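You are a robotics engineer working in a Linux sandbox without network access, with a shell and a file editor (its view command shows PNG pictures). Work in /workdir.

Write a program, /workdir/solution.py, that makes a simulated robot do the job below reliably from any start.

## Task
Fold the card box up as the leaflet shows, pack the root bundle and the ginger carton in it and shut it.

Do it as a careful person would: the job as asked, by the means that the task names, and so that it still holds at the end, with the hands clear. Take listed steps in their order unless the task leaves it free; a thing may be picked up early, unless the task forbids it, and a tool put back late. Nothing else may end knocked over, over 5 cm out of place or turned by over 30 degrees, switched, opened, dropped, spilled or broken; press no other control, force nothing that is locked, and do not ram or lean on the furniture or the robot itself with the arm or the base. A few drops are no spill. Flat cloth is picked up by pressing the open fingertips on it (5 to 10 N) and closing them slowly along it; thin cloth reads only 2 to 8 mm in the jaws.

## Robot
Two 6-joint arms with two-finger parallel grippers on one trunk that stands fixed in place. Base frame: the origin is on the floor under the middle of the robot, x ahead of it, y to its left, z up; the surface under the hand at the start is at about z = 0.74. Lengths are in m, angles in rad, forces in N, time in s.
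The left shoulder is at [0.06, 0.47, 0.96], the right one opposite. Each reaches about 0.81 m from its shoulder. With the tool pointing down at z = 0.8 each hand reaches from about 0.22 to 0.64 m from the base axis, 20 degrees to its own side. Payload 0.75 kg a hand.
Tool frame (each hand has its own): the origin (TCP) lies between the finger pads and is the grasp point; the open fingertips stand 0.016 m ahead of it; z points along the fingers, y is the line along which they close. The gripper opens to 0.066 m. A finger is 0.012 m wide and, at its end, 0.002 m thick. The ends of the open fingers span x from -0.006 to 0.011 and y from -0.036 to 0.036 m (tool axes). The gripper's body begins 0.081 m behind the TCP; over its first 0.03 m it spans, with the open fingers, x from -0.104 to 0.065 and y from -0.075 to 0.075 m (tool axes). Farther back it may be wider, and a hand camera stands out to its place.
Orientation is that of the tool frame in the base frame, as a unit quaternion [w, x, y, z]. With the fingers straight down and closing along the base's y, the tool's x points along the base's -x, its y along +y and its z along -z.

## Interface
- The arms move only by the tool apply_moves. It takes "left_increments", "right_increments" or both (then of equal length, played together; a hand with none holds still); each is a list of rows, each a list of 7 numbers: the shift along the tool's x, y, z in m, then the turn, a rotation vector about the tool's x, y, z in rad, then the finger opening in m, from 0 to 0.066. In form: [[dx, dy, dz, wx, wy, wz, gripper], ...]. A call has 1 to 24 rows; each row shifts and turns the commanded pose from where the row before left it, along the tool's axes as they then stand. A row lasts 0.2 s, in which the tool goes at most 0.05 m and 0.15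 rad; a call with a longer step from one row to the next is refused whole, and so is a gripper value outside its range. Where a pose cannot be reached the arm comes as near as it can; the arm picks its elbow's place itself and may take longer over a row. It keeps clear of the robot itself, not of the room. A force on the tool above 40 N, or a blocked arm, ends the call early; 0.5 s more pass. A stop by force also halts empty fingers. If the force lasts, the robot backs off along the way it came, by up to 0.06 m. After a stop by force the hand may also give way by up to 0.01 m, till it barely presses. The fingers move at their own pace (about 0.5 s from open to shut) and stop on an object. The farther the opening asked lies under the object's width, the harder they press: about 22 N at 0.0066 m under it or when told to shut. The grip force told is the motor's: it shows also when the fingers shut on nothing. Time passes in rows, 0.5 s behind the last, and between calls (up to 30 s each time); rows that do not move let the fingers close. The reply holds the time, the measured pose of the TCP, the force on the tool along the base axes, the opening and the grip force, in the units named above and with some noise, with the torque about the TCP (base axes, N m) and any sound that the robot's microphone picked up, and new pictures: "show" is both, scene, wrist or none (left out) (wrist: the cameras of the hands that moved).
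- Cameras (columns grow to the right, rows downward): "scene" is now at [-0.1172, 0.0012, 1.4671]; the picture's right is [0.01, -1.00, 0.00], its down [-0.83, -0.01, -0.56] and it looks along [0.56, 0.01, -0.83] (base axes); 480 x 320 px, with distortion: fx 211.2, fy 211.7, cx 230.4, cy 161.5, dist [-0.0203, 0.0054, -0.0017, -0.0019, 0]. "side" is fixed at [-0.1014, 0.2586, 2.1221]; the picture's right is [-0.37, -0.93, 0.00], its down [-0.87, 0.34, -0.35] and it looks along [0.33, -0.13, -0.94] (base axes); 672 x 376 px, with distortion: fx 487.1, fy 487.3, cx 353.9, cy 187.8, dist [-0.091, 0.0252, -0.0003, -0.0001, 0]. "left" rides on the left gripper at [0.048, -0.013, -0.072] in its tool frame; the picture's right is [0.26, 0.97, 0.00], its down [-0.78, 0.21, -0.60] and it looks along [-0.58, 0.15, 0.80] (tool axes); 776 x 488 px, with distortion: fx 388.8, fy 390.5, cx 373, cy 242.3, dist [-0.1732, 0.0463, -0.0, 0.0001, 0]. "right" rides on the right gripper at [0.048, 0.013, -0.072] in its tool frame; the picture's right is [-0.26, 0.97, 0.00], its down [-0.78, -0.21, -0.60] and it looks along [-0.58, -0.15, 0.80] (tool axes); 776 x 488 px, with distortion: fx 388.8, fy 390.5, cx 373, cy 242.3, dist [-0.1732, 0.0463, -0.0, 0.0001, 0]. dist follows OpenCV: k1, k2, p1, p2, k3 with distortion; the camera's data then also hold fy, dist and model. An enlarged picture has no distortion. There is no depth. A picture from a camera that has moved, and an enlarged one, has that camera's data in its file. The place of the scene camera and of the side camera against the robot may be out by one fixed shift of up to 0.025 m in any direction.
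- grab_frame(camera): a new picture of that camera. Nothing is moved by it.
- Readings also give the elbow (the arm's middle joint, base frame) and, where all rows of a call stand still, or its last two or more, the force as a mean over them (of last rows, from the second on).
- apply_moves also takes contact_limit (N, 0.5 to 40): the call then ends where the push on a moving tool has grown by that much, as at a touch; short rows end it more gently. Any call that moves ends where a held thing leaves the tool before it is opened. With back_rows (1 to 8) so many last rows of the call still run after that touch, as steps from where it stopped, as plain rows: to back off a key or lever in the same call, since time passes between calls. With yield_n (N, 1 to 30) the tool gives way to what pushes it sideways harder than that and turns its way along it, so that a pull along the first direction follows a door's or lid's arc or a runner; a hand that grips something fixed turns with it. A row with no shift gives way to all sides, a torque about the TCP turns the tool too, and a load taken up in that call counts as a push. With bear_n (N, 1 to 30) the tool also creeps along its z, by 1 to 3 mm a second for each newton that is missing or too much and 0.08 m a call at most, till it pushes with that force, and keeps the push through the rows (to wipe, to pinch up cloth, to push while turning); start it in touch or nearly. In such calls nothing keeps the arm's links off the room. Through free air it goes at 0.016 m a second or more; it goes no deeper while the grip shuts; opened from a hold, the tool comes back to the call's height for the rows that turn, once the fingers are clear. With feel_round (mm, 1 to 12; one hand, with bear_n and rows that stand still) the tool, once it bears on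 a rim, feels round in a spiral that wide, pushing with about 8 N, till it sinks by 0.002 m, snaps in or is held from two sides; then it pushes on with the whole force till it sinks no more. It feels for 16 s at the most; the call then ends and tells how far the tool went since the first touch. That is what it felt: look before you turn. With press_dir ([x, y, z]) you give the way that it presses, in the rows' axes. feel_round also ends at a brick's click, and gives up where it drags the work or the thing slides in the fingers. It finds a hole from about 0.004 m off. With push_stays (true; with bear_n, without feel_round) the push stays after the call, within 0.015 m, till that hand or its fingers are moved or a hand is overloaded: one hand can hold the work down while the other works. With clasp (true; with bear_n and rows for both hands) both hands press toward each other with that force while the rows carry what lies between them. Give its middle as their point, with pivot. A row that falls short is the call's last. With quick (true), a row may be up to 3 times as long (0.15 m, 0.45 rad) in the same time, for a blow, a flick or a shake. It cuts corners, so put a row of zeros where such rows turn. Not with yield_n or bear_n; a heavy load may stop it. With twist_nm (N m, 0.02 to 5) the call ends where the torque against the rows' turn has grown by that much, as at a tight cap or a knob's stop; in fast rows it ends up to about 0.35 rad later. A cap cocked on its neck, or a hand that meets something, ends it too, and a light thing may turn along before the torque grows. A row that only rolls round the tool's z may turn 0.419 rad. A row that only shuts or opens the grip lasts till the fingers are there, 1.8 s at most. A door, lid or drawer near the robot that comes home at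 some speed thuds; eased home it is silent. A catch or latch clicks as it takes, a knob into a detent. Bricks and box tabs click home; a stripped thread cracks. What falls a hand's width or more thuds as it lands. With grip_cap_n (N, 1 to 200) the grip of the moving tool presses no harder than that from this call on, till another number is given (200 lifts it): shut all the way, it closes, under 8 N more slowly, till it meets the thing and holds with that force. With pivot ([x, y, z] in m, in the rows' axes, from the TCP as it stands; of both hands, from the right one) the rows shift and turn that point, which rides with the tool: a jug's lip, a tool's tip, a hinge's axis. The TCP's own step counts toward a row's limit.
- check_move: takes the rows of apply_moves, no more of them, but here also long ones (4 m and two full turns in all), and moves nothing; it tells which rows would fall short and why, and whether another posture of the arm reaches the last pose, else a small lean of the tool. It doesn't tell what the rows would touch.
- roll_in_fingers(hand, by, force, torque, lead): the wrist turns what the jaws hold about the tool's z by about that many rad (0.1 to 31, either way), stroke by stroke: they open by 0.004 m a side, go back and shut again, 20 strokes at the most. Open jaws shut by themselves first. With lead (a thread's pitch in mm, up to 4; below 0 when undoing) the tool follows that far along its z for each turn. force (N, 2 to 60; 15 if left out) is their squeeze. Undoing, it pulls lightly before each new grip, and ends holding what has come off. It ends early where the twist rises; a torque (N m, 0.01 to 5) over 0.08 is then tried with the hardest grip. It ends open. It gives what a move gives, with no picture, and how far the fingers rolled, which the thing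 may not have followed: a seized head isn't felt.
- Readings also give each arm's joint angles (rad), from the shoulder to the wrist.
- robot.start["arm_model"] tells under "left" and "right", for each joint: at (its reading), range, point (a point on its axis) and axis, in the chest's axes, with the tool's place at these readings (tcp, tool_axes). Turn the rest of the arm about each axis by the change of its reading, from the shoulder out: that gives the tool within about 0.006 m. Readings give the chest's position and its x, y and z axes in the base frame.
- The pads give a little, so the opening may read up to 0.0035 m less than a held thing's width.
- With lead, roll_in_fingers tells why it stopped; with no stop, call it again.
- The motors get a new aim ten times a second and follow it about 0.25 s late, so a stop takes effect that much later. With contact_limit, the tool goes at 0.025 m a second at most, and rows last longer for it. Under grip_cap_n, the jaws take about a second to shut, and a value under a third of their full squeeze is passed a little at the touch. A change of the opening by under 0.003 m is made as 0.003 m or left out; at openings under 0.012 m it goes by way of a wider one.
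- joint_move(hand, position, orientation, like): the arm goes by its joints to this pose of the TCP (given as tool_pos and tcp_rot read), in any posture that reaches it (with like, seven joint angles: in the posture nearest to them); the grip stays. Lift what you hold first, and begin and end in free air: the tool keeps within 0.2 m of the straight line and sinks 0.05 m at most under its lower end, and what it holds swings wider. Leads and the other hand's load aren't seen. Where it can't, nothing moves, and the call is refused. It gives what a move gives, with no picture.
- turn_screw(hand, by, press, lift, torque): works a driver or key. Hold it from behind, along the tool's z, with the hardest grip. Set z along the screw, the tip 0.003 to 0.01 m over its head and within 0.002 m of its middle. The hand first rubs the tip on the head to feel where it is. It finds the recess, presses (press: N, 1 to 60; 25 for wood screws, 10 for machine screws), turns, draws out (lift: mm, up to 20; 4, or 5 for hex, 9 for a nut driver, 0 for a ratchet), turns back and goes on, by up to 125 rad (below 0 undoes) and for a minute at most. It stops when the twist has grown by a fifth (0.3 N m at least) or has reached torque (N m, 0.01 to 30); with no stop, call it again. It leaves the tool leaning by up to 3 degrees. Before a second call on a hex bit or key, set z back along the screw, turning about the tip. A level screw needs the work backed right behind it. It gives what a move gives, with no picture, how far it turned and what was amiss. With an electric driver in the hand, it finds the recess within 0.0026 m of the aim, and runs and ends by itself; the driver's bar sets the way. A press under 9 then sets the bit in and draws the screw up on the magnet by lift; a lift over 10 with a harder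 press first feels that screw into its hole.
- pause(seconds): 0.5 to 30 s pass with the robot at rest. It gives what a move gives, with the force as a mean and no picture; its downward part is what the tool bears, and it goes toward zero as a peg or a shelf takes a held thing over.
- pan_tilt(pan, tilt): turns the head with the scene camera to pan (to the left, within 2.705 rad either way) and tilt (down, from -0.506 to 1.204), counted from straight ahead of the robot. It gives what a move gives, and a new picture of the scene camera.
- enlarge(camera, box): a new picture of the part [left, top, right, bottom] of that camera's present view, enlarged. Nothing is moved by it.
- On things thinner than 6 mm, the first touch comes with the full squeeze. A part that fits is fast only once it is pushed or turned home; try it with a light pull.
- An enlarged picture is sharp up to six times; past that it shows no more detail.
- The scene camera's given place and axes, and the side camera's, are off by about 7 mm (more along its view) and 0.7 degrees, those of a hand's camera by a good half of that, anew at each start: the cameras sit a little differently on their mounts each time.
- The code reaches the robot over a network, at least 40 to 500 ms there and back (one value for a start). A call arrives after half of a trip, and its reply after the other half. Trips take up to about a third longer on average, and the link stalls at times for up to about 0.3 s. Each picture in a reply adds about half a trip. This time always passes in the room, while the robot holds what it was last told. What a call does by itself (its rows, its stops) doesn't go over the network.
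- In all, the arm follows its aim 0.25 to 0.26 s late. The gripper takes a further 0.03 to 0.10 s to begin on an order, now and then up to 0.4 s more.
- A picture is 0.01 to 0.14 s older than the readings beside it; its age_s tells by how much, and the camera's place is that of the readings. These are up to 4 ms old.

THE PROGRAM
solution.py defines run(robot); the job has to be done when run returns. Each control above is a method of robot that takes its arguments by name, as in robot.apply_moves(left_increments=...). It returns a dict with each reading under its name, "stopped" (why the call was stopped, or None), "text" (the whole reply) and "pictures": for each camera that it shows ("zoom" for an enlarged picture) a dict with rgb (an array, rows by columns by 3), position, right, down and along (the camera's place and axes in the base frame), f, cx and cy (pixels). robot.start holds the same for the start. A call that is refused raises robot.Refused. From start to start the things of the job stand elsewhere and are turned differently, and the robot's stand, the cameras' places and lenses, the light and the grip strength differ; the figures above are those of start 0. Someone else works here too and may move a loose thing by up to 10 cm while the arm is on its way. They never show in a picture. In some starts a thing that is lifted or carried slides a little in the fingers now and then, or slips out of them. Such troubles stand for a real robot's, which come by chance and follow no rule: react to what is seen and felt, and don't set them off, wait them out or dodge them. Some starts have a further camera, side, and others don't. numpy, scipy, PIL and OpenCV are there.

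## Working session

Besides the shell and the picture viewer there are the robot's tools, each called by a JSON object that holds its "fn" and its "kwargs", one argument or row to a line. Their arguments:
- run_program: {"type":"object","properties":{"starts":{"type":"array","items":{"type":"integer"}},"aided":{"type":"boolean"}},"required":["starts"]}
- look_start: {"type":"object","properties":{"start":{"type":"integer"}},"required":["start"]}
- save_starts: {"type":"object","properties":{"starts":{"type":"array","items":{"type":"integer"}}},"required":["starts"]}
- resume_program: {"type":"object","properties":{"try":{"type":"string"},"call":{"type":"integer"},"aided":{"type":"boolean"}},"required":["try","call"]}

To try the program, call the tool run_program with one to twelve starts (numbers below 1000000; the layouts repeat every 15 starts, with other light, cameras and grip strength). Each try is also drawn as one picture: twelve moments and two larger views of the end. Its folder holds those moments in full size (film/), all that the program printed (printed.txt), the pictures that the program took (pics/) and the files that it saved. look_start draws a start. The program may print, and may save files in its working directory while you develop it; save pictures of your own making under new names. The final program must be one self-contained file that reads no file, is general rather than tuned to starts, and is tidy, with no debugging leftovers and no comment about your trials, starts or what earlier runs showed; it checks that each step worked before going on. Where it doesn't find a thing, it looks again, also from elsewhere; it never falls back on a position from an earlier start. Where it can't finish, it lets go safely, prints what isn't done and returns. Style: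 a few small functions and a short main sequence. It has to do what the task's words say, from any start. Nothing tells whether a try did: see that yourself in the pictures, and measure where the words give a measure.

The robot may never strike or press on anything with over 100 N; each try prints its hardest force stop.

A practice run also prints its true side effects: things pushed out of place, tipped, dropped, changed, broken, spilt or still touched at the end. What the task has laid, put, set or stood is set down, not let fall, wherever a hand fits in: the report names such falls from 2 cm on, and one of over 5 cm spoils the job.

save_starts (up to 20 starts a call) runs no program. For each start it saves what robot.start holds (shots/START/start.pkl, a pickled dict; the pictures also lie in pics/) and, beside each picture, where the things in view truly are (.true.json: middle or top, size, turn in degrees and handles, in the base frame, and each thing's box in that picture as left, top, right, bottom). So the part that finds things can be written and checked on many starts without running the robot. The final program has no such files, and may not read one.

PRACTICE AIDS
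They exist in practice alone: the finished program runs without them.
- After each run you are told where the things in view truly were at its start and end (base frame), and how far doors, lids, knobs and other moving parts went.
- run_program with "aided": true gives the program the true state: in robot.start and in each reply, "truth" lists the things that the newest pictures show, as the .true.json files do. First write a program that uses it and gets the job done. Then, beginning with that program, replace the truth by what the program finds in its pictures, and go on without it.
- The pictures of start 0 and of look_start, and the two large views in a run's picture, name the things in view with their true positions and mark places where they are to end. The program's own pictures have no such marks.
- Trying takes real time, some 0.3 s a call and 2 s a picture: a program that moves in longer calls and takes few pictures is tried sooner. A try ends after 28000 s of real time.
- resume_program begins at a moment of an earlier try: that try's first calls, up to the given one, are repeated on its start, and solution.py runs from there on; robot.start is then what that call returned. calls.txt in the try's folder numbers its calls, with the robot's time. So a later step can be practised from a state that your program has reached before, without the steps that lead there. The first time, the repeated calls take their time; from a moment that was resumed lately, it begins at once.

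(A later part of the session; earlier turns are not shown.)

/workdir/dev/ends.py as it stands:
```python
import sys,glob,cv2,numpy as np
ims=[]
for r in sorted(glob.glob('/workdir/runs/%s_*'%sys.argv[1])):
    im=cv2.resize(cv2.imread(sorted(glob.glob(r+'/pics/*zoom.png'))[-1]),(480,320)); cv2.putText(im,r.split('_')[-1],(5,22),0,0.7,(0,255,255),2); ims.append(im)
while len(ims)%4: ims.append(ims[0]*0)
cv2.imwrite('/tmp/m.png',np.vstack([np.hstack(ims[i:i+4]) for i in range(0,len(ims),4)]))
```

{"fn": "run_program", "kwargs": {
  "starts": [164,165,166,167,168,169,170,171,172,173,174,175],
  "aided": false
}}

```text
start 164: the program ran to its end; ended at 1106 s after 466 calls; force stops 0; side effects: none; picture: runs/065_start164/film.png
truly, at the start (base frame, m): card box middle [0.401, 0.038, 0.741], turned 8.0 degrees; root bundle middle [0.316, 0.432, 0.751], turned -160.0 degrees; card box inside top [0.401, 0.039, 0.743], turned 8.0 degrees; ginger carton middle [0.449, -0.339, 0.75], turned -29.0 degrees; card box left back ear middle [0.288, 0.123, 0.741], turned to 0.0 degrees (shut 90.0, open 0.0); card box back wall middle [0.387, 0.137, 0.741], turned to -0.0 degrees (shut 90.0, open 0.0); card box left lid wing middle [0.284, 0.222, 0.741], turned to 0.0 degrees (shut 90.0, open 0.0); card box lid middle [0.374, 0.232, 0.741], turned to 0.0 degrees (shut 90.0, open 0.0); card box left side middle [0.302, 0.023, 0.741], turned to -0.0 degrees (shut 90.0, open 0.0); card box left front ear middle [0.316, -0.078, 0.741], turned to -0.0 degrees (shut 90.0, open 0.0); card box right back ear middle [0.487, 0.151, 0.741], turned to 0.0 degrees (shut 90.0, open 0.0); card box front wall middle [0.416, -0.062, 0.741], turned to -0.0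 degrees (shut 90.0, open 0.0); card box right lid wing middle [0.462, 0.248, 0.741], turned to 0.0 degrees (shut 90.0, open 0.0); card box wall top middle [0.419, -0.089, 0.741], turned to -0.0 degrees (shut 90.0, open 0.0); card box lid flap middle [0.361, 0.322, 0.741], turned to 0.0 degrees (shut 90.0, open 0.0); card box inner wall middle [0.423, -0.116, 0.741], turned to 0.0 degrees (shut 90.0, open 0.0)
truly, at the end (base frame, m): card box middle [0.436, 0.003, 0.741], turned 90.0 degrees; root bundle middle [0.431, 0.031, 0.754], turned 179.0 degrees; card box inside top [0.434, 0.003, 0.743], turned 90.0 degrees; ginger carton middle [0.426, -0.034, 0.753], turned 0.0 degrees; box leaflet middle [0.6, 0.38, 0.873], turned -81.0 degrees
truly, parts that move: card box left back ear turns from 90 (shut) to 0 (open) degrees: 0 at the start, -19.2 to 151.5 on the way, 90 at the end; card box back wall turns from 90 (shut) to 0 (open) degrees: -0 at the start, -2.3 to 90.5 on the way, 90.5 at the end; card box left lid wing turns from 90 (shut) to 0 (open) degrees: 0 at the start, -0.1 to 103.3 on the way, 87.8 at the end; card box lid turns from 90 (shut) to 0 (open) degrees: 0 at the start, -1.3 to 92.7 on the way, 92.7 at the end; card box left side turns from 90 (shut) to 0 (open) degrees: -0 at the start, -0.1 to 143 on the way, 89.7 at the end; card box left front ear turns from 90 (shut) to 0 (open) degrees: -0 at the start, -19.2 to 151.1 on the way, 89.6 at the end; card box right back ear turns from 90 (shut) to 0 (open) degrees: 0 at the start, -14.7 to 148.3 on the way, 90 at the end; card box front wall turns from 90 (shut) to 0 (open) degrees: -0 at the start, -0 to 90.8 on the way, 89.5 at the end
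The box is folded, packed and shut.

start 165: the program ran to its end; ended at 1048 s after 464 calls; force stops 0; side effects: none; picture: runs/065_start165/film.png
truly, at the start (base frame, m): card box middle [0.341, -0.045, 0.741], turned -34.0 degrees; root bundle middle [0.417, 0.337, 0.751], turned -37.0 degrees; card box inside top [0.342, -0.043, 0.743], turned -34.0 degrees; ginger carton middle [0.377, -0.328, 0.75], turned -145.0 degrees; card box front wall middle [0.284, -0.128, 0.741], turned to -0.0 degrees (shut 90.0, open 0.0); card box right front ear middle [0.366, -0.186, 0.741], turned to -0.0 degrees (shut 90.0, open 0.0); card box wall top middle [0.269, -0.151, 0.741], turned to -0.0 degrees (shut 90.0, open 0.0); card box inner wall middle [0.253, -0.173, 0.741], turned to 0.0 degrees (shut 90.0, open 0.0); card box right side middle [0.424, -0.101, 0.741], turned to -0.0 degrees (shut 90.0, open 0.0); card box left front ear middle [0.2, -0.073, 0.741], turned to -0.0 degrees (shut 90.0, open 0.0); card box left side middle [0.258, 0.012, 0.741], turned to -0.0 degrees (shut 90.0, open 0.0); card box back wall middle [0.397, 0.039, 0.741], turned to -0.0 degrees (shut 90.0, open 0.0); card box right back ear middle [0.48, -0.018, 0.741], turned to 0.0 degrees (shut 90.0, open 0.0); card box left back ear middle [0.314, 0.095, 0.741], turned to 0.0 degrees (shut 90.0, open 0.0); card box left lid wing middle [0.378, 0.171, 0.741], turned to 0.0 degrees (shut 90.0, open 0.0); card box lid middle [0.451, 0.118, 0.741], turned to 0.0 degrees (shut 90.0, open 0.0)
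truly, at the end (base frame, m): card box middle [0.439, 0.001, 0.741], turned 90.0 degrees; root bundle middle [0.434, 0.027, 0.754], turned -1.0 degrees; card box inside top [0.437, 0.001, 0.743], turned 90.0 degrees; ginger carton middle [0.428, -0.036, 0.753], turned -180.0 degrees
truly, parts that move: card box front wall turns from 90 (shut) to 0 (open) degrees: -0 at the start, -0 to 90.8 on the way, 89.5 at the end; card box right front ear turns from 90 (shut) to 0 (open) degrees: -0 at the start, -22.5 to 150.6 on the way, 89.6 at the end; card box wall top turns from 90 (shut) to 0 (open) degrees: -0 at the start, -0 to 98.5 on the way, 81.7 at the end; card box inner wall turns from 90 (shut) to 0 (open) degrees: 0 at the start, 0 to 108 on the way, 97.4 at the end; card box right side turns from 90 (shut) to 0 (open) degrees: -0 at the start, -0 to 144.1 on the way, 89.7 at the end; card box left front ear turns from 90 (shut) to 0 (open) degrees: -0 at the start, -16.4 to 151.3 on the way, 89.6 at the end; card box left side turns from 90 (shut) to 0 (open) degrees: -0 at the start, -0 to 142 on the way, 89.5 at the end; card box back wall turns from 90 (shut) to 0 (open) degrees: -0 at the start, -2.1 to 90.5 on the way, 90.5 at the end
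The box is folded, packed and shut.

start 166: the program ran to its end; ended at 1059 s after 455 calls; force stops 0; side effects: none; picture: runs/065_start166/film.png
truly, at the start (base frame, m): card box middle [0.344, -0.172, 0.741], turned -18.0 degrees; root bundle middle [0.353, 0.226, 0.751], turned -121.0 degrees; card box inside top [0.345, -0.171, 0.743], turned -18.0 degrees; ginger carton middle [0.346, -0.404, 0.75], turned 20.0 degrees; card box inner wall middle [0.296, -0.32, 0.741], turned to 0.0 degrees (shut 90.0, open 0.0); card box wall top middle [0.304, -0.294, 0.741], turned to -0.0 degrees (shut 90.0, open 0.0); card box right front ear middle [0.408, -0.301, 0.741], turned to -0.0 degrees (shut 90.0, open 0.0); card box front wall middle [0.313, -0.268, 0.741], turned to -0.0 degrees (shut 90.0, open 0.0); card box right side middle [0.44, -0.204, 0.741], turned to -0.0 degrees (shut 90.0, open 0.0); card box left front ear middle [0.217, -0.238, 0.741], turned to -0.0 degrees (shut 90.0, open 0.0); card box left lid wing middle [0.321, 0.045, 0.741], turned to 0.0 degrees (shut 90.0, open 0.0); card box left side middle [0.249, -0.141, 0.741], turned to -0.0 degrees (shut 90.0, open 0.0); card box left back ear middle [0.28, -0.046, 0.741], turned to 0.0 degrees (shut 90.0, open 0.0); card box lid middle [0.405, 0.014, 0.741], turned to 0.0 degrees (shut 90.0, open 0.0); card box back wall middle [0.376, -0.077, 0.741], turned to -0.0 degrees (shut 90.0, open 0.0); card box right back ear middle [0.471, -0.108, 0.741], turned to 0.0 degrees (shut 90.0, open 0.0)
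truly, at the end (base frame, m): card box middle [0.449, 0.0, 0.741], turned 90.0 degrees; root bundle middle [0.447, 0.035, 0.754], turned -2.0 degrees; card box inside top [0.447, 0.0, 0.743], turned 90.0 degrees; ginger carton middle [0.44, -0.027, 0.753], turned 0.0 degrees
truly, parts that move: card box inner wall turns from 90 (shut) to 0 (open) degrees: 0 at the start, 0 to 100.6 on the way, 97.5 at the end; card box wall top turns from 90 (shut) to 0 (open) degrees: -0 at the start, -0 to 98.5 on the way, 81.5 at the end; card box right front ear turns from 90 (shut) to 0 (open) degrees: -0 at the start, -15.2 to 150.5 on the way, 89.6 at the end; card box front wall turns from 90 (shut) to 0 (open) degrees: -0 at the start, -0 to 91.2 on the way, 89.5 at the end; card box right side turns from 90 (shut) to 0 (open) degrees: -0 at the start, -0 to 141.8 on the way, 90.6 at the end; card box left front ear turns from 90 (shut) to 0 (open) degrees: -0 at the start, -9.1 to 151.1 on the way, 89.6 at the end; card box left lid wing turns from 90 (shut) to 0 (open) degrees: 0 at the start, -0.1 to 100.6 on the way, 87.8 at the end; card box left side turns from 90 (shut) to 0 (open) degrees: -0 at the start, -0 to 138.9 on the way, 89.5 at the end
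The box is folded, packed and shut.

start 167: the program ran to its end; ended at 1083 s after 476 calls; force stops 0; side effects: none; picture: runs/065_start167/film.png
truly, at the start (base frame, m): card box middle [0.499, 0.013, 0.741], turned 9.0 degrees; root bundle middle [0.47, 0.422, 0.751], turned -89.0 degrees; card box inside top [0.499, 0.015, 0.743], turned 9.0 degrees; ginger carton middle [0.331, -0.305, 0.75], turned 144.0 degrees; card box left lid wing middle [0.377, 0.195, 0.741], turned to 0.0 degrees (shut 90.0, open 0.0); card box lid middle [0.467, 0.207, 0.741], turned to 0.0 degrees (shut 90.0, open 0.0); card box lid flap middle [0.452, 0.296, 0.741], turned to 0.0 degrees (shut 90.0, open 0.0); card box right lid wing middle [0.556, 0.224, 0.741], turned to 0.0 degrees (shut 90.0, open 0.0); card box back wall middle [0.482, 0.112, 0.741], turned to -0.0 degrees (shut 90.0, open 0.0); card box left back ear middle [0.383, 0.096, 0.741], turned to 0.0 degrees (shut 90.0, open 0.0); card box right back ear middle [0.582, 0.128, 0.741], turned to 0.0 degrees (shut 90.0, open 0.0); card box left front ear middle [0.416, -0.104, 0.741], turned to -0.0 degrees (shut 90.0, open 0.0); card box left side middle [0.4, -0.003, 0.741], turned to -0.0 degrees (shut 90.0, open 0.0); card box front wall middle [0.515, -0.086, 0.741], turned to -0.0 degrees (shut 90.0, open 0.0); card box wall top middle [0.52, -0.113, 0.741], turned to -0.0 degrees (shut 90.0, open 0.0); card box inner wall middle [0.524, -0.14, 0.741], turned to 0.0 degrees (shut 90.0, open 0.0)
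truly, at the end (base frame, m): card box middle [0.44, -0.004, 0.741], turned 89.0 degrees; root bundle middle [0.437, 0.024, 0.754], turned -2.0 degrees; card box inside top [0.438, -0.004, 0.743], turned 89.0 degrees; ginger carton middle [0.432, -0.038, 0.753], turned 180.0 degrees
truly, parts that move: card box left lid wing turns from 90 (shut) to 0 (open) degrees: 0 at the start, -0.1 to 106.5 on the way, 87.7 at the end; card box lid turns from 90 (shut) to 0 (open) degrees: 0 at the start, -0.9 to 91.9 on the way, 91.9 at the end; card box lid flap turns from 90 (shut) to 0 (open) degrees: 0 at the start, 0 to 172 on the way, 103.3 at the end; card box right lid wing turns from 90 (shut) to 0 (open) degrees: 0 at the start, 0 to 107.9 on the way, 87.8 at the end; card box back wall turns from 90 (shut) to 0 (open) degrees: -0 at the start, -2 to 90.5 on the way, 90.4 at the end; card box left back ear turns from 90 (shut) to 0 (open) degrees: 0 at the start, -14.5 to 148.4 on the way, 89.9 at the end; card box right back ear turns from 90 (shut) to 0 (open) degrees: 0 at the start, -25.2 to 149.2 on the way, 89.9 at the end; card box left front ear turns from 90 (shut) to 0 (open) degrees: -0 at the start, -14.5 to 150.3 on the way, 89.6 at the end
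The box is folded, packed and shut.

start 168: the program ran to its end; ended at 1018 s after 443 calls; force stops 0; side effects: none; picture: runs/065_start168/film.png
truly, at the start (base frame, m): card box middle [0.312, -0.005, 0.741], turned -72.0 degrees; root bundle middle [0.394, 0.244, 0.751], turned -130.0 degrees; card box inside top [0.313, -0.005, 0.743], turned -72.0 degrees; ginger carton middle [0.518, -0.225, 0.75], turned 176.0 degrees; card box left back ear middle [0.376, 0.121, 0.741], turned to 0.0 degrees (shut 90.0, open 0.0); card box left lid wing middle [0.474, 0.142, 0.741], turned to 0.0 degrees (shut 90.0, open 0.0); card box left side middle [0.281, 0.09, 0.741], turned to -0.0 degrees (shut 90.0, open 0.0); card box back wall middle [0.407, 0.025, 0.741], turned to -0.0 degrees (shut 90.0, open 0.0); card box right side middle [0.342, -0.101, 0.741], turned to -0.0 degrees (shut 90.0, open 0.0); card box lid middle [0.498, 0.055, 0.741], turned to 0.0 degrees (shut 90.0, open 0.0); card box right front ear middle [0.245, -0.132, 0.741], turned to -0.0 degrees (shut 90.0, open 0.0); card box right back ear middle [0.438, -0.07, 0.741], turned to 0.0 degrees (shut 90.0, open 0.0); card box front wall middle [0.216, -0.036, 0.741], turned to -0.0 degrees (shut 90.0, open 0.0); card box left front ear middle [0.183, 0.059, 0.741], turned to -0.0 degrees (shut 90.0, open 0.0); card box wall top middle [0.19, -0.045, 0.741], turned to -0.0 degrees (shut 90.0, open 0.0); card box lid flap middle [0.585, 0.082, 0.741], turned to 0.0 degrees (shut 90.0, open 0.0)
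truly, at the end (base frame, m): card box middle [0.443, -0.002, 0.741], turned 91.0 degrees; root bundle middle [0.438, 0.025, 0.754], turned 180.0 degrees; card box inside top [0.441, -0.002, 0.743], turned 91.0 degrees; ginger carton middle [0.432, -0.038, 0.753], turned -179.0 degrees; box leaflet middle [0.654, 0.437, 0.873], turned -86.0 degrees
truly, parts that move: card box left back ear turns from 90 (shut) to 0 (open) degrees: 0 at the start, -9.7 to 149.8 on the way, 90 at the end; card box left lid wing turns from 90 (shut) to 0 (open) degrees: 0 at the start, 0 to 94 on the way, 87.8 at the end; card box left side turns from 90 (shut) to 0 (open) degrees: -0 at the start, -0 to 139.2 on the way, 89.5 at the end; card box back wall turns from 90 (shut) to 0 (open) degrees: -0 at the start, -1.7 to 90.5 on the way, 90.5 at the end; card box right side turns from 90 (shut) to 0 (open) degrees: -0 at the start, -0.1 to 144 on the way, 90 at the end; card box lid turns from 90 (shut) to 0 (open) degrees: 0 at the start, -0.7 to 92.7 on the way, 92.7 at the end; card box right front ear turns from 90 (shut) to 0 (open) degrees: -0 at the start, -22.1 to 147.9 on the way, 89.6 at the end; card box right back ear turns from 90 (shut) to 0 (open) degrees: 0 at the start, -22.1 to 146.6 on the way, 90 at the end
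The box is folded, packed and shut.

start 169: the program ran to its end; ended at 1051 s after 476 calls; force stops 0; side effects: none; picture: runs/065_start169/film.png
truly, at the start (base frame, m): card box middle [0.39, -0.046, 0.741], turned 149.0 degrees; root bundle middle [0.448, 0.33, 0.751], turned -25.0 degrees; card box inside top [0.39, -0.047, 0.743], turned 149.0 degrees; ginger carton middle [0.389, -0.373, 0.75], turned 39.0 degrees; card box left lid wing middle [0.364, -0.263, 0.741], turned to 0.0 degrees (shut 90.0, open 0.0); card box lid middle [0.289, -0.214, 0.741], turned to 0.0 degrees (shut 90.0, open 0.0); card box right front ear middle [0.358, 0.094, 0.741], turned to -0.0 degrees (shut 90.0, open 0.0); card box left back ear middle [0.424, -0.184, 0.741], turned to 0.0 degrees (shut 90.0, open 0.0); card box back wall middle [0.338, -0.132, 0.741], turned to -0.0 degrees (shut 90.0, open 0.0); card box lid flap middle [0.242, -0.291, 0.741], turned to 0.0 degrees (shut 90.0, open 0.0); card box right side middle [0.304, 0.006, 0.741], turned to -0.0 degrees (shut 90.0, open 0.0); card box right lid wing middle [0.21, -0.169, 0.741], turned to 0.0 degrees (shut 90.0, open 0.0); card box wall top middle [0.457, 0.064, 0.741], turned to -0.0 degrees (shut 90.0, open 0.0); card box front wall middle [0.443, 0.04, 0.741], turned to -0.0 degrees (shut 90.0, open 0.0); card box inner wall middle [0.471, 0.087, 0.741], turned to 0.0 degrees (shut 90.0, open 0.0); card box right back ear middle [0.253, -0.079, 0.741], turned to 0.0 degrees (shut 90.0, open 0.0)
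truly, at the end (base frame, m): card box middle [0.444, -0.008, 0.741], turned 89.0 degrees; root bundle middle [0.439, 0.02, 0.754], turned -1.0 degrees; card box inside top [0.442, -0.008, 0.743], turned 89.0 degrees; ginger carton middle [0.437, -0.042, 0.753], turned 2.0 degrees
truly, parts that move: card box left lid wing turns from 90 (shut) to 0 (open) degrees: 0 at the start, 0 to 104.9 on the way, 87.8 at the end; card box lid turns from 90 (shut) to 0 (open) degrees: 0 at the start, -1.5 to 92.7 on the way, 92.7 at the end; card box right front ear turns from 90 (shut) to 0 (open) degrees: -0 at the start, -17.9 to 149.1 on the way, 89.6 at the end; card box left back ear turns from 90 (shut) to 0 (open) degrees: 0 at the start, -17.1 to 150.5 on the way, 90 at the end; card box back wall turns from 90 (shut) to 0 (open) degrees: -0 at the start, -2.7 to 90.5 on the way, 90.5 at the end; card box lid flap turns from 90 (shut) to 0 (open) degrees: 0 at the start, 0 to 172 on the way, 103.5 at the end; card box right side turns from 90 (shut) to 0 (open) degrees: -0 at the start, -0.1 to 142.5 on the way, 90 at the end; card box right lid wing turns from 90 (shut) to 0 (open) degrees: 0 at the start, 0 to 104.4 on the way, 87.8 at the end
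The box is folded, packed and shut.

start 170: the program ran to its end; ended at 1085 s after 456 calls; force stops 0; side effects: none; picture: runs/065_start170/film.png
truly, at the start (base frame, m): card box middle [0.347, 0.075, 0.741], turned -6.0 degrees; root bundle middle [0.424, 0.53, 0.751], turned -148.0 degrees; card box inside top [0.348, 0.076, 0.743], turned -6.0 degrees; ginger carton middle [0.361, -0.216, 0.75], turned -127.0 degrees; card box lid flap middle [0.376, 0.36, 0.741], turned to 0.0 degrees (shut 90.0, open 0.0); card box lid middle [0.367, 0.27, 0.741], turned to 0.0 degrees (shut 90.0, open 0.0); card box left lid wing middle [0.277, 0.282, 0.741], turned to 0.0 degrees (shut 90.0, open 0.0); card box right lid wing middle [0.457, 0.264, 0.741], turned to 0.0 degrees (shut 90.0, open 0.0); card box back wall middle [0.357, 0.175, 0.741], turned to -0.0 degrees (shut 90.0, open 0.0); card box left back ear middle [0.257, 0.184, 0.741], turned to 0.0 degrees (shut 90.0, open 0.0); card box wall top middle [0.335, -0.053, 0.741], turned to -0.0 degrees (shut 90.0, open 0.0); card box front wall middle [0.337, -0.026, 0.741], turned to -0.0 degrees (shut 90.0, open 0.0); card box inner wall middle [0.332, -0.08, 0.741], turned to 0.0 degrees (shut 90.0, open 0.0); card box left front ear middle [0.237, -0.017, 0.741], turned to -0.0 degrees (shut 90.0, open 0.0); card box right back ear middle [0.457, 0.164, 0.741], turned to 0.0 degrees (shut 90.0, open 0.0); card box left side middle [0.247, 0.085, 0.741], turned to -0.0 degrees (shut 90.0, open 0.0)
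truly, at the end (base frame, m): card box middle [0.443, 0.004, 0.741], turned 90.0 degrees; root bundle middle [0.44, 0.029, 0.754], turned -1.0 degrees; card box inside top [0.442, 0.004, 0.743], turned 90.0 degrees; ginger carton middle [0.434, -0.033, 0.753], turned 180.0 degrees
truly, parts that move: card box lid flap turns from 90 (shut) to 0 (open) degrees: 0 at the start, 0 to 172 on the way, 103.4 at the end; card box lid turns from 90 (shut) to 0 (open) degrees: 0 at the start, -1.6 to 92.7 on the way, 92.7 at the end; card box left lid wing turns from 90 (shut) to 0 (open) degrees: 0 at the start, -0.1 to 109.2 on the way, 87.8 at the end; card box right lid wing turns from 90 (shut) to 0 (open) degrees: 0 at the start, 0 to 101.9 on the way, 87.8 at the end; card box back wall turns from 90 (shut) to 0 (open) degrees: -0 at the start, -2.8 to 90.5 on the way, 90.5 at the end; card box left back ear turns from 90 (shut) to 0 (open) degrees: 0 at the start, -17.2 to 149.9 on the way, 90 at the end; card box wall top turns from 90 (shut) to 0 (open) degrees: -0 at the start, -0.3 to 98.9 on the way, 82 at the end; card box front wall turns from 90 (shut) to 0 (open) degrees: -0 at the start, -1.3 to 90.9 on the way, 89.5 at the end
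The box is folded, packed and shut.

start 171: the program ran to its end; ended at 1008 s after 427 calls; force stops 0; side effects: none; picture: runs/065_start171/film.png
truly, at the start (base frame, m): card box middle [0.327, 0.07, 0.741], turned -150.0 degrees; root bundle middle [0.342, 0.496, 0.751], turned -3.0 degrees; card box inside top [0.328, 0.068, 0.743], turned -150.0 degrees; ginger carton middle [0.462, -0.283, 0.75], turned 165.0 degrees; card box left front ear middle [0.363, 0.209, 0.741], turned to -0.0 degrees (shut 90.0, open 0.0); card box back wall middle [0.378, -0.018, 0.741], turned to -0.0 degrees (shut 90.0, open 0.0); card box right back ear middle [0.291, -0.068, 0.741], turned to 0.0 degrees (shut 90.0, open 0.0); card box lid middle [0.426, -0.1, 0.741], turned to 0.0 degrees (shut 90.0, open 0.0); card box inner wall middle [0.249, 0.204, 0.741], turned to 0.0 degrees (shut 90.0, open 0.0); card box wall top middle [0.263, 0.18, 0.741], turned to -0.0 degrees (shut 90.0, open 0.0); card box left side middle [0.414, 0.12, 0.741], turned to -0.0 degrees (shut 90.0, open 0.0); card box right lid wing middle [0.349, -0.148, 0.741], turned to 0.0 degrees (shut 90.0, open 0.0); card box front wall middle [0.277, 0.157, 0.741], turned to -0.0 degrees (shut 90.0, open 0.0); card box right side middle [0.24, 0.019, 0.741], turned to -0.0 degrees (shut 90.0, open 0.0); card box left back ear middle [0.464, 0.033, 0.741], turned to 0.0 degrees (shut 90.0, open 0.0); card box left lid wing middle [0.505, -0.057, 0.741], turned to 0.0 degrees (shut 90.0, open 0.0)
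truly, at the end (base frame, m): card box middle [0.437, 0.0, 0.741], turned 91.0 degrees; root bundle middle [0.431, 0.027, 0.754], turned -1.0 degrees; card box inside top [0.435, 0.0, 0.743], turned 91.0 degrees; ginger carton middle [0.429, -0.037, 0.753], turned -179.0 degrees; box leaflet middle [0.643, 0.408, 0.873], turned -93.0 degrees
truly, parts that move: card box left front ear turns from 90 (shut) to 0 (open) degrees: -0 at the start, -13.6 to 151.4 on the way, 89.6 at the end; card box back wall turns from 90 (shut) to 0 (open) degrees: -0 at the start, -1.9 to 90.5 on the way, 90.5 at the end; card box right back ear turns from 90 (shut) to 0 (open) degrees: 0 at the start, -23.7 to 149.5 on the way, 90 at the end; card box lid turns from 90 (shut) to 0 (open) degrees: 0 at the start, -0.9 to 91.3 on the way, 91.3 at the end; card box inner wall turns from 90 (shut) to 0 (open) degrees: 0 at the start, 0 to 106.3 on the way, 97.5 at the end; card box wall top turns from 90 (shut) to 0 (open) degrees: -0 at the start, -0 to 98.6 on the way, 81.5 at the end; card box left side turns from 90 (shut) to 0 (open) degrees: -0 at the start, -0 to 141.1 on the way, 89.3 at the end; card box right lid wing turns from 90 (shut) to 0 (open) degrees: 0 at the start, 0 to 103.3 on the way, 87.9 at the end
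The box is folded, packed and shut.

start 172: the program ran to its end; ended at 1062 s after 456 calls; force stops 0; side effects: none; picture: runs/065_start172/film.png
truly, at the start (base frame, m): card box middle [0.378, 0.09, 0.741], turned -145.0 degrees; root bundle middle [0.434, 0.338, 0.751], turned 115.0 degrees; card box inside top [0.379, 0.088, 0.743], turned -145.0 degrees; ginger carton middle [0.38, -0.385, 0.75], turned 174.0 degrees; card box front wall middle [0.32, 0.172, 0.741], turned to -0.0 degrees (shut 90.0, open 0.0); card box left front ear middle [0.401, 0.231, 0.741], turned to -0.0 degrees (shut 90.0, open 0.0); card box right back ear middle [0.354, -0.05, 0.741], turned to 0.0 degrees (shut 90.0, open 0.0); card box wall top middle [0.304, 0.194, 0.741], turned to -0.0 degrees (shut 90.0, open 0.0); card box right lid wing middle [0.42, -0.125, 0.741], turned to 0.0 degrees (shut 90.0, open 0.0); card box left side middle [0.461, 0.148, 0.741], turned to -0.0 degrees (shut 90.0, open 0.0); card box inner wall middle [0.289, 0.216, 0.741], turned to 0.0 degrees (shut 90.0, open 0.0); card box right front ear middle [0.237, 0.115, 0.741], turned to -0.0 degrees (shut 90.0, open 0.0); card box right side middle [0.296, 0.031, 0.741], turned to -0.0 degrees (shut 90.0, open 0.0); card box back wall middle [0.437, 0.007, 0.741], turned to -0.0 degrees (shut 90.0, open 0.0); card box lid middle [0.492, -0.071, 0.741], turned to 0.0 degrees (shut 90.0, open 0.0); card box left back ear middle [0.518, 0.066, 0.741], turned to 0.0 degrees (shut 90.0, open 0.0)
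truly, at the end (base frame, m): card box middle [0.437, 0.0, 0.741], turned 91.0 degrees; root bundle middle [0.435, 0.027, 0.754], turned -179.0 degrees; card box inside top [0.435, 0.0, 0.743], turned 91.0 degrees; ginger carton middle [0.429, -0.035, 0.753], turned -179.0 degrees
truly, parts that move: card box front wall turns from 90 (shut) to 0 (open) degrees: -0 at the start, -0.1 to 90.9 on the way, 89.5 at the end; card box left front ear turns from 90 (shut) to 0 (open) degrees: -0 at the start, -18.1 to 150.4 on the way, 89.6 at the end; card box right back ear turns from 90 (shut) to 0 (open) degrees: 0 at the start, -16.2 to 150.4 on the way, 90 at the end; card box wall top turns from 90 (shut) to 0 (open) degrees: -0 at the start, -0 to 98.9 on the way, 80.2 at the end; card box right lid wing turns from 90 (shut) to 0 (open) degrees: 0 at the start, -0.1 to 112.4 on the way, 87.8 at the end; card box left side turns from 90 (shut) to 0 (open) degrees: -0 at the start, -0 to 142.5 on the way, 89.5 at the end; card box inner wall turns from 90 (shut) to 0 (open) degrees: 0 at the start, 0 to 106.2 on the way, 98.9 at the end; card box right front ear turns from 90 (shut) to 0 (open) degrees: -0 at the start, -16.2 to 149.2 on the way, 89.6 at the end
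The box is folded, packed and shut.

start 173: the program ran to its end; ended at 1015 s after 464 calls; force stops 0; side effects: none; picture: runs/065_start173/film.png
truly, at the start (base frame, m): card box middle [0.403, 0.006, 0.741], turned -164.0 degrees; root bundle middle [0.356, 0.323, 0.751], turned -51.0 degrees; card box inside top [0.403, 0.004, 0.743], turned -164.0 degrees; ginger carton middle [0.388, -0.432, 0.75], turned 76.0 degrees; card box front wall middle [0.375, 0.103, 0.741], turned to -0.0 degrees (shut 90.0, open 0.0); card box wall top middle [0.367, 0.129, 0.741], turned to -0.0 degrees (shut 90.0, open 0.0); card box right back ear middle [0.334, -0.118, 0.741], turned to 0.0 degrees (shut 90.0, open 0.0); card box inner wall middle [0.36, 0.155, 0.741], turned to 0.0 degrees (shut 90.0, open 0.0); card box right front ear middle [0.278, 0.076, 0.741], turned to -0.0 degrees (shut 90.0, open 0.0); card box right lid wing middle [0.371, -0.211, 0.741], turned to 0.0 degrees (shut 90.0, open 0.0); card box right side middle [0.306, -0.022, 0.741], turned to -0.0 degrees (shut 90.0, open 0.0); card box back wall middle [0.431, -0.091, 0.741], turned to -0.0 degrees (shut 90.0, open 0.0); card box left front ear middle [0.471, 0.132, 0.741], turned to -0.0 degrees (shut 90.0, open 0.0); card box lid middle [0.457, -0.183, 0.741], turned to 0.0 degrees (shut 90.0, open 0.0); card box left side middle [0.5, 0.034, 0.741], turned to -0.0 degrees (shut 90.0, open 0.0); card box lid flap middle [0.482, -0.27, 0.741], turned to 0.0 degrees (shut 90.0, open 0.0)
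truly, at the end (base frame, m): card box middle [0.446, -0.001, 0.741], turned 91.0 degrees; root bundle middle [0.441, 0.026, 0.754], turned 0.0 degrees; card box inside top [0.444, -0.001, 0.743], turned 91.0 degrees; ginger carton middle [0.442, -0.041, 0.753], turned -1.0 degrees
truly, parts that move: card box front wall turns from 90 (shut) to 0 (open) degrees: -0 at the start, -0.1 to 90.9 on the way, 89.5 at the end; card box wall top turns from 90 (shut) to 0 (open) degrees: -0 at the start, -0.2 to 98.9 on the way, 81.4 at the end; card box right back ear turns from 90 (shut) to 0 (open) degrees: 0 at the start, -19.4 to 149.3 on the way, 90 at the end; card box inner wall turns from 90 (shut) to 0 (open) degrees: 0 at the start, 0 to 106 on the way, 97.6 at the end; card box right front ear turns from 90 (shut) to 0 (open) degrees: -0 at the start, -19.4 to 149 on the way, 89.6 at the end; card box right lid wing turns from 90 (shut) to 0 (open) degrees: 0 at the start, -0.1 to 106.1 on the way, 87.8 at the end; card box right side turns from 90 (shut) to 0 (open) degrees: -0 at the start, -0 to 143 on the way, 89.6 at the end; card box back wall turns from 90 (shut) to 0 (open) degrees: -0 at the start, -1.2 to 90.5 on the way, 90.5 at the end
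Trouble: the item is no longer under the fingers
The box is folded, packed and shut.

start 174: the program ran to its end; ended at 1238 s after 456 calls; force stops 0; side effects: none; picture: runs/065_start174/film.png
truly, at the start (base frame, m): card box middle [0.373, -0.105, 0.741], turned -125.0 degrees; root bundle middle [0.403, 0.124, 0.751], turned 165.0 degrees; card box inside top [0.375, -0.106, 0.743], turned -125.0 degrees; ginger carton middle [0.374, -0.375, 0.75], turned -88.0 degrees; card box right back ear middle [0.397, -0.245, 0.741], turned to 0.0 degrees (shut 90.0, open 0.0); card box right side middle [0.315, -0.188, 0.741], turned to -0.0 degrees (shut 90.0, open 0.0); card box right lid wing middle [0.483, -0.295, 0.741], turned to 0.0 degrees (shut 90.0, open 0.0); card box back wall middle [0.456, -0.164, 0.741], turned to -0.0 degrees (shut 90.0, open 0.0); card box left front ear middle [0.348, 0.036, 0.741], turned to -0.0 degrees (shut 90.0, open 0.0); card box inner wall middle [0.247, -0.015, 0.741], turned to 0.0 degrees (shut 90.0, open 0.0); card box wall top middle [0.269, -0.031, 0.741], turned to -0.0 degrees (shut 90.0, open 0.0); card box front wall middle [0.291, -0.047, 0.741], turned to -0.0 degrees (shut 90.0, open 0.0); card box lid middle [0.533, -0.219, 0.741], turned to 0.0 degrees (shut 90.0, open 0.0); card box right front ear middle [0.232, -0.128, 0.741], turned to -0.0 degrees (shut 90.0, open 0.0); card box left side middle [0.432, -0.023, 0.741], turned to -0.0 degrees (shut 90.0, open 0.0); card box lid flap middle [0.607, -0.272, 0.741], turned to 0.0 degrees (shut 90.0, open 0.0)
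truly, at the end (base frame, m): card box middle [0.438, -0.003, 0.741], turned 90.0 degrees; root bundle middle [0.432, 0.024, 0.754], turned 179.0 degrees; card box inside top [0.436, -0.003, 0.743], turned 90.0 degrees; ginger carton middle [0.435, -0.039, 0.753], turned 180.0 degrees
truly, parts that move: card box right back ear turns from 90 (shut) to 0 (open) degrees: 0 at the start, -14.2 to 149.6 on the way, 90 at the end; card box right side turns from 90 (shut) to 0 (open) degrees: -0 at the start, -0 to 141.4 on the way, 89.9 at the end; card box right lid wing turns from 90 (shut) to 0 (open) degrees: 0 at the start, 0 to 101.2 on the way, 87.8 at the end; card box back wall turns from 90 (shut) to 0 (open) degrees: -0 at the start, -2.1 to 90.5 on the way, 90.5 at the end; card box left front ear turns from 90 (shut) to 0 (open) degrees: -0 at the start, -10.9 to 150.8 on the way, 89.6 at the end; card box inner wall turns from 90 (shut) to 0 (open) degrees: 0 at the start, 0 to 108.8 on the way, 98.5 at the end; card box wall top turns from 90 (shut) to 0 (open) degrees: -0 at the start, -0 to 98.9 on the way, 80.6 at the end; card box front wall turns from 90 (shut) to 0 (open) degrees: -0 at the start, -0 to 91.1 on the way, 89.5 at the end
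Trouble: the item is no longer under the fingers
The box is folded, packed and shut.

start 175: the program ran to its end; ended at 1045 s after 460 calls; force stops 0; side effects: none; picture: runs/065_start175/film.png
truly, at the start (base frame, m): card box middle [0.457, -0.029, 0.741], turned -163.0 degrees; root bundle middle [0.342, 0.324, 0.751], turned 21.0 degrees; card box inside top [0.457, -0.031, 0.743], turned -163.0 degrees; ginger carton middle [0.592, -0.373, 0.75], turned 58.0 degrees; card box right back ear middle [0.391, -0.155, 0.741], turned to 0.0 degrees (shut 90.0, open 0.0); card box right side middle [0.361, -0.059, 0.741], turned to -0.0 degrees (shut 90.0, open 0.0); card box right front ear middle [0.33, 0.038, 0.741], turned to -0.0 degrees (shut 90.0, open 0.0); card box right lid wing middle [0.43, -0.247, 0.741], turned to 0.0 degrees (shut 90.0, open 0.0); card box back wall middle [0.487, -0.126, 0.741], turned to -0.0 degrees (shut 90.0, open 0.0); card box inner wall middle [0.411, 0.119, 0.741], turned to 0.0 degrees (shut 90.0, open 0.0); card box wall top middle [0.419, 0.093, 0.741], turned to -0.0 degrees (shut 90.0, open 0.0); card box front wall middle [0.427, 0.067, 0.741], turned to -0.0 degrees (shut 90.0, open 0.0); card box lid middle [0.516, -0.217, 0.741], turned to 0.0 degrees (shut 90.0, open 0.0); card box left front ear middle [0.522, 0.098, 0.741], turned to -0.0 degrees (shut 90.0, open 0.0); card box left back ear middle [0.583, -0.095, 0.741], turned to 0.0 degrees (shut 90.0, open 0.0); card box lid flap middle [0.543, -0.303, 0.741], turned to 0.0 degrees (shut 90.0, open 0.0)
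truly, at the end (base frame, m): card box middle [0.444, -0.003, 0.741], turned 90.0 degrees; root bundle middle [0.438, 0.026, 0.754], turned -2.0 degrees; card box inside top [0.442, -0.003, 0.743], turned 90.0 degrees; ginger carton middle [0.437, -0.039, 0.753], turned 0.0 degrees
truly, parts that move: card box right back ear turns from 90 (shut) to 0 (open) degrees: 0 at the start, -21.6 to 150.6 on the way, 90 at the end; card box right side turns from 90 (shut) to 0 (open) degrees: -0 at the start, -0 to 143.8 on the way, 89.7 at the end; card box right front ear turns from 90 (shut) to 0 (open) degrees: -0 at the start, -21.6 to 148.4 on the way, 89.6 at the end; card box right lid wing turns from 90 (shut) to 0 (open) degrees: 0 at the start, -0.1 to 111.9 on the way, 87.8 at the end; card box back wall turns from 90 (shut) to 0 (open) degrees: -0 at the start, -1.7 to 90.5 on the way, 90.5 at the end; card box inner wall turns from 90 (shut) to 0 (open) degrees: 0 at the start, 0 to 106.7 on the way, 98.7 at the end; card box wall top turns from 90 (shut) to 0 (open) degrees: -0 at the start, -0 to 98.5 on the way, 80.4 at the end; card box front wall turns from 90 (shut) to 0 (open) degrees: -0 at the start, -0 to 90.8 on the way, 89.5 at the end
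The box is folded, packed and shut.
```

```bash
cd /workdir; cmp solution.py runs/065_start175/solution.py && echo same; python3 dev/ends.py 065; python3 - <<'E'
import glob,cv2,numpy as np
m=cv2.resize(cv2.imread('/tmp/m.png'),(1440,720))
rows=[]
for s in (173,174):
    fs=sorted(glob.glob('/workdir/runs/065_start%d/pics/*.png'%s)); names=[f.split('/')[-1] for f in fs]
    first=[i for i,n in enumerate(names) if 'scene' in n and int(n[:3])>40][0]
    sel=[f for f in fs[first:first+14] if 'left' in f.split('/')[-1] or 'right' in f.split('/')[-1]][:6]
    ims=[]
    for f in sel:
        im=cv2.resize(cv2.imread(f),(240,151)); cv2.putText(im,'%d %s'%(s,f.split('/')[-1][:-4]),(3,14),0,0.45,(0,255,255),1); ims.append(im)
    while len(ims)<6: ims.append(ims[0]*0)
    rows.append(np.hstack(ims))
cv2.imwrite('/tmp/m2.png',np.vstack([m]+rows))
E
```

```text
same
```

View /tmp/m2.png

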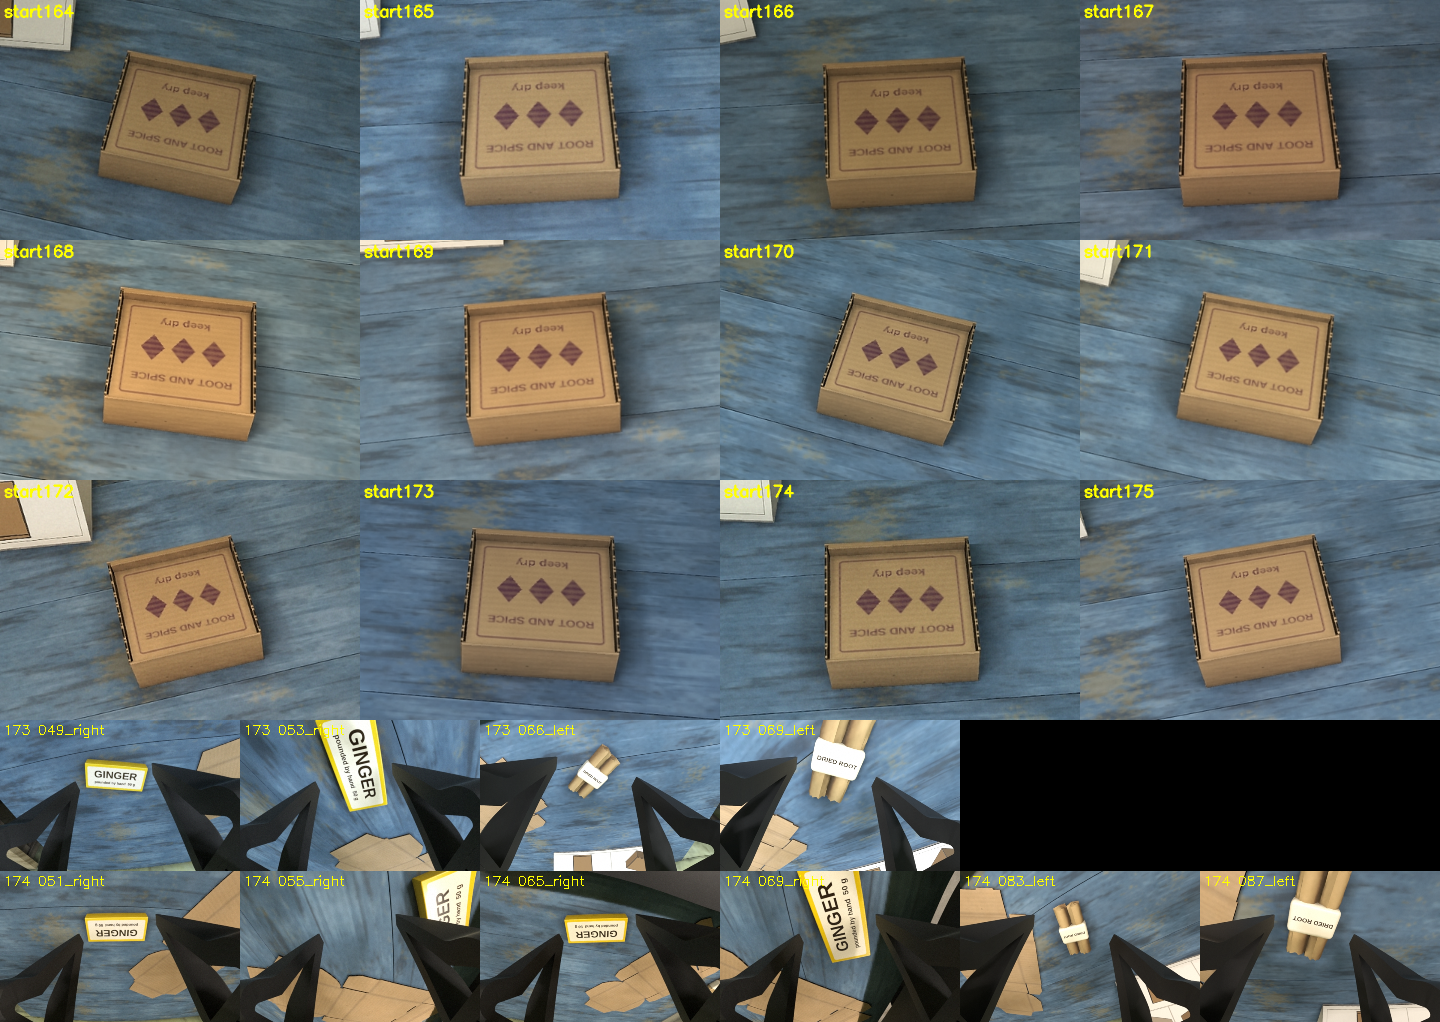

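```bash
cd /workdir; python3 - <<'E'
import glob,cv2,numpy as np
fs=[f for f in sorted(glob.glob('/workdir/runs/065_start173/pics/*.png')) if int(f.split('/')[-1][:3])>300 and ('left' in f.split('/')[-1] or 'right' in f.split('/')[-1])]
ims=[]
for f in fs:
    im=cv2.resize(cv2.imread(f),(240,151)); cv2.putText(im,f.split('/')[-1][:-4],(3,14),0,0.45,(0,255,255),1); ims.append(im)
while len(ims)%6: ims.append(ims[0]*0)
cv2.imwrite('/tmp/m2.png',np.vstack([np.hstack(ims[i:i+6]) for i in range(0,len(ims),6)]))
E
cmp solution.py dev/final_065.txt && echo "final in place"
```

```text
final in place
```

View /tmp/m2.png

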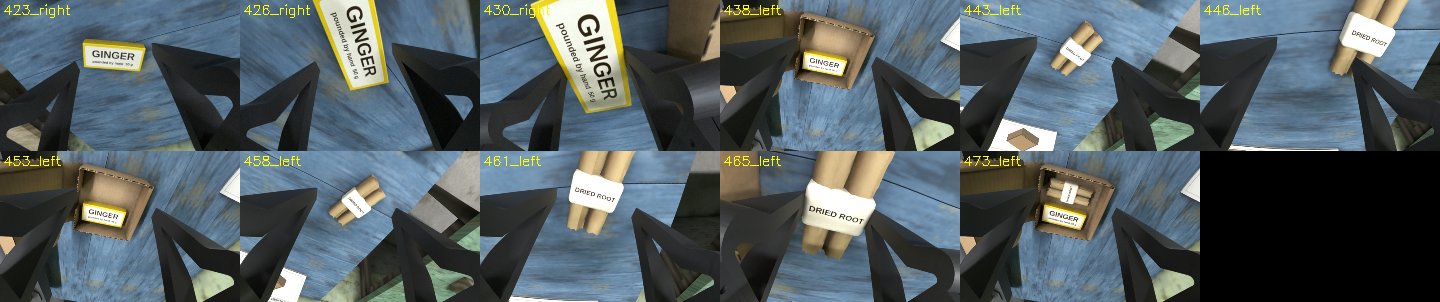

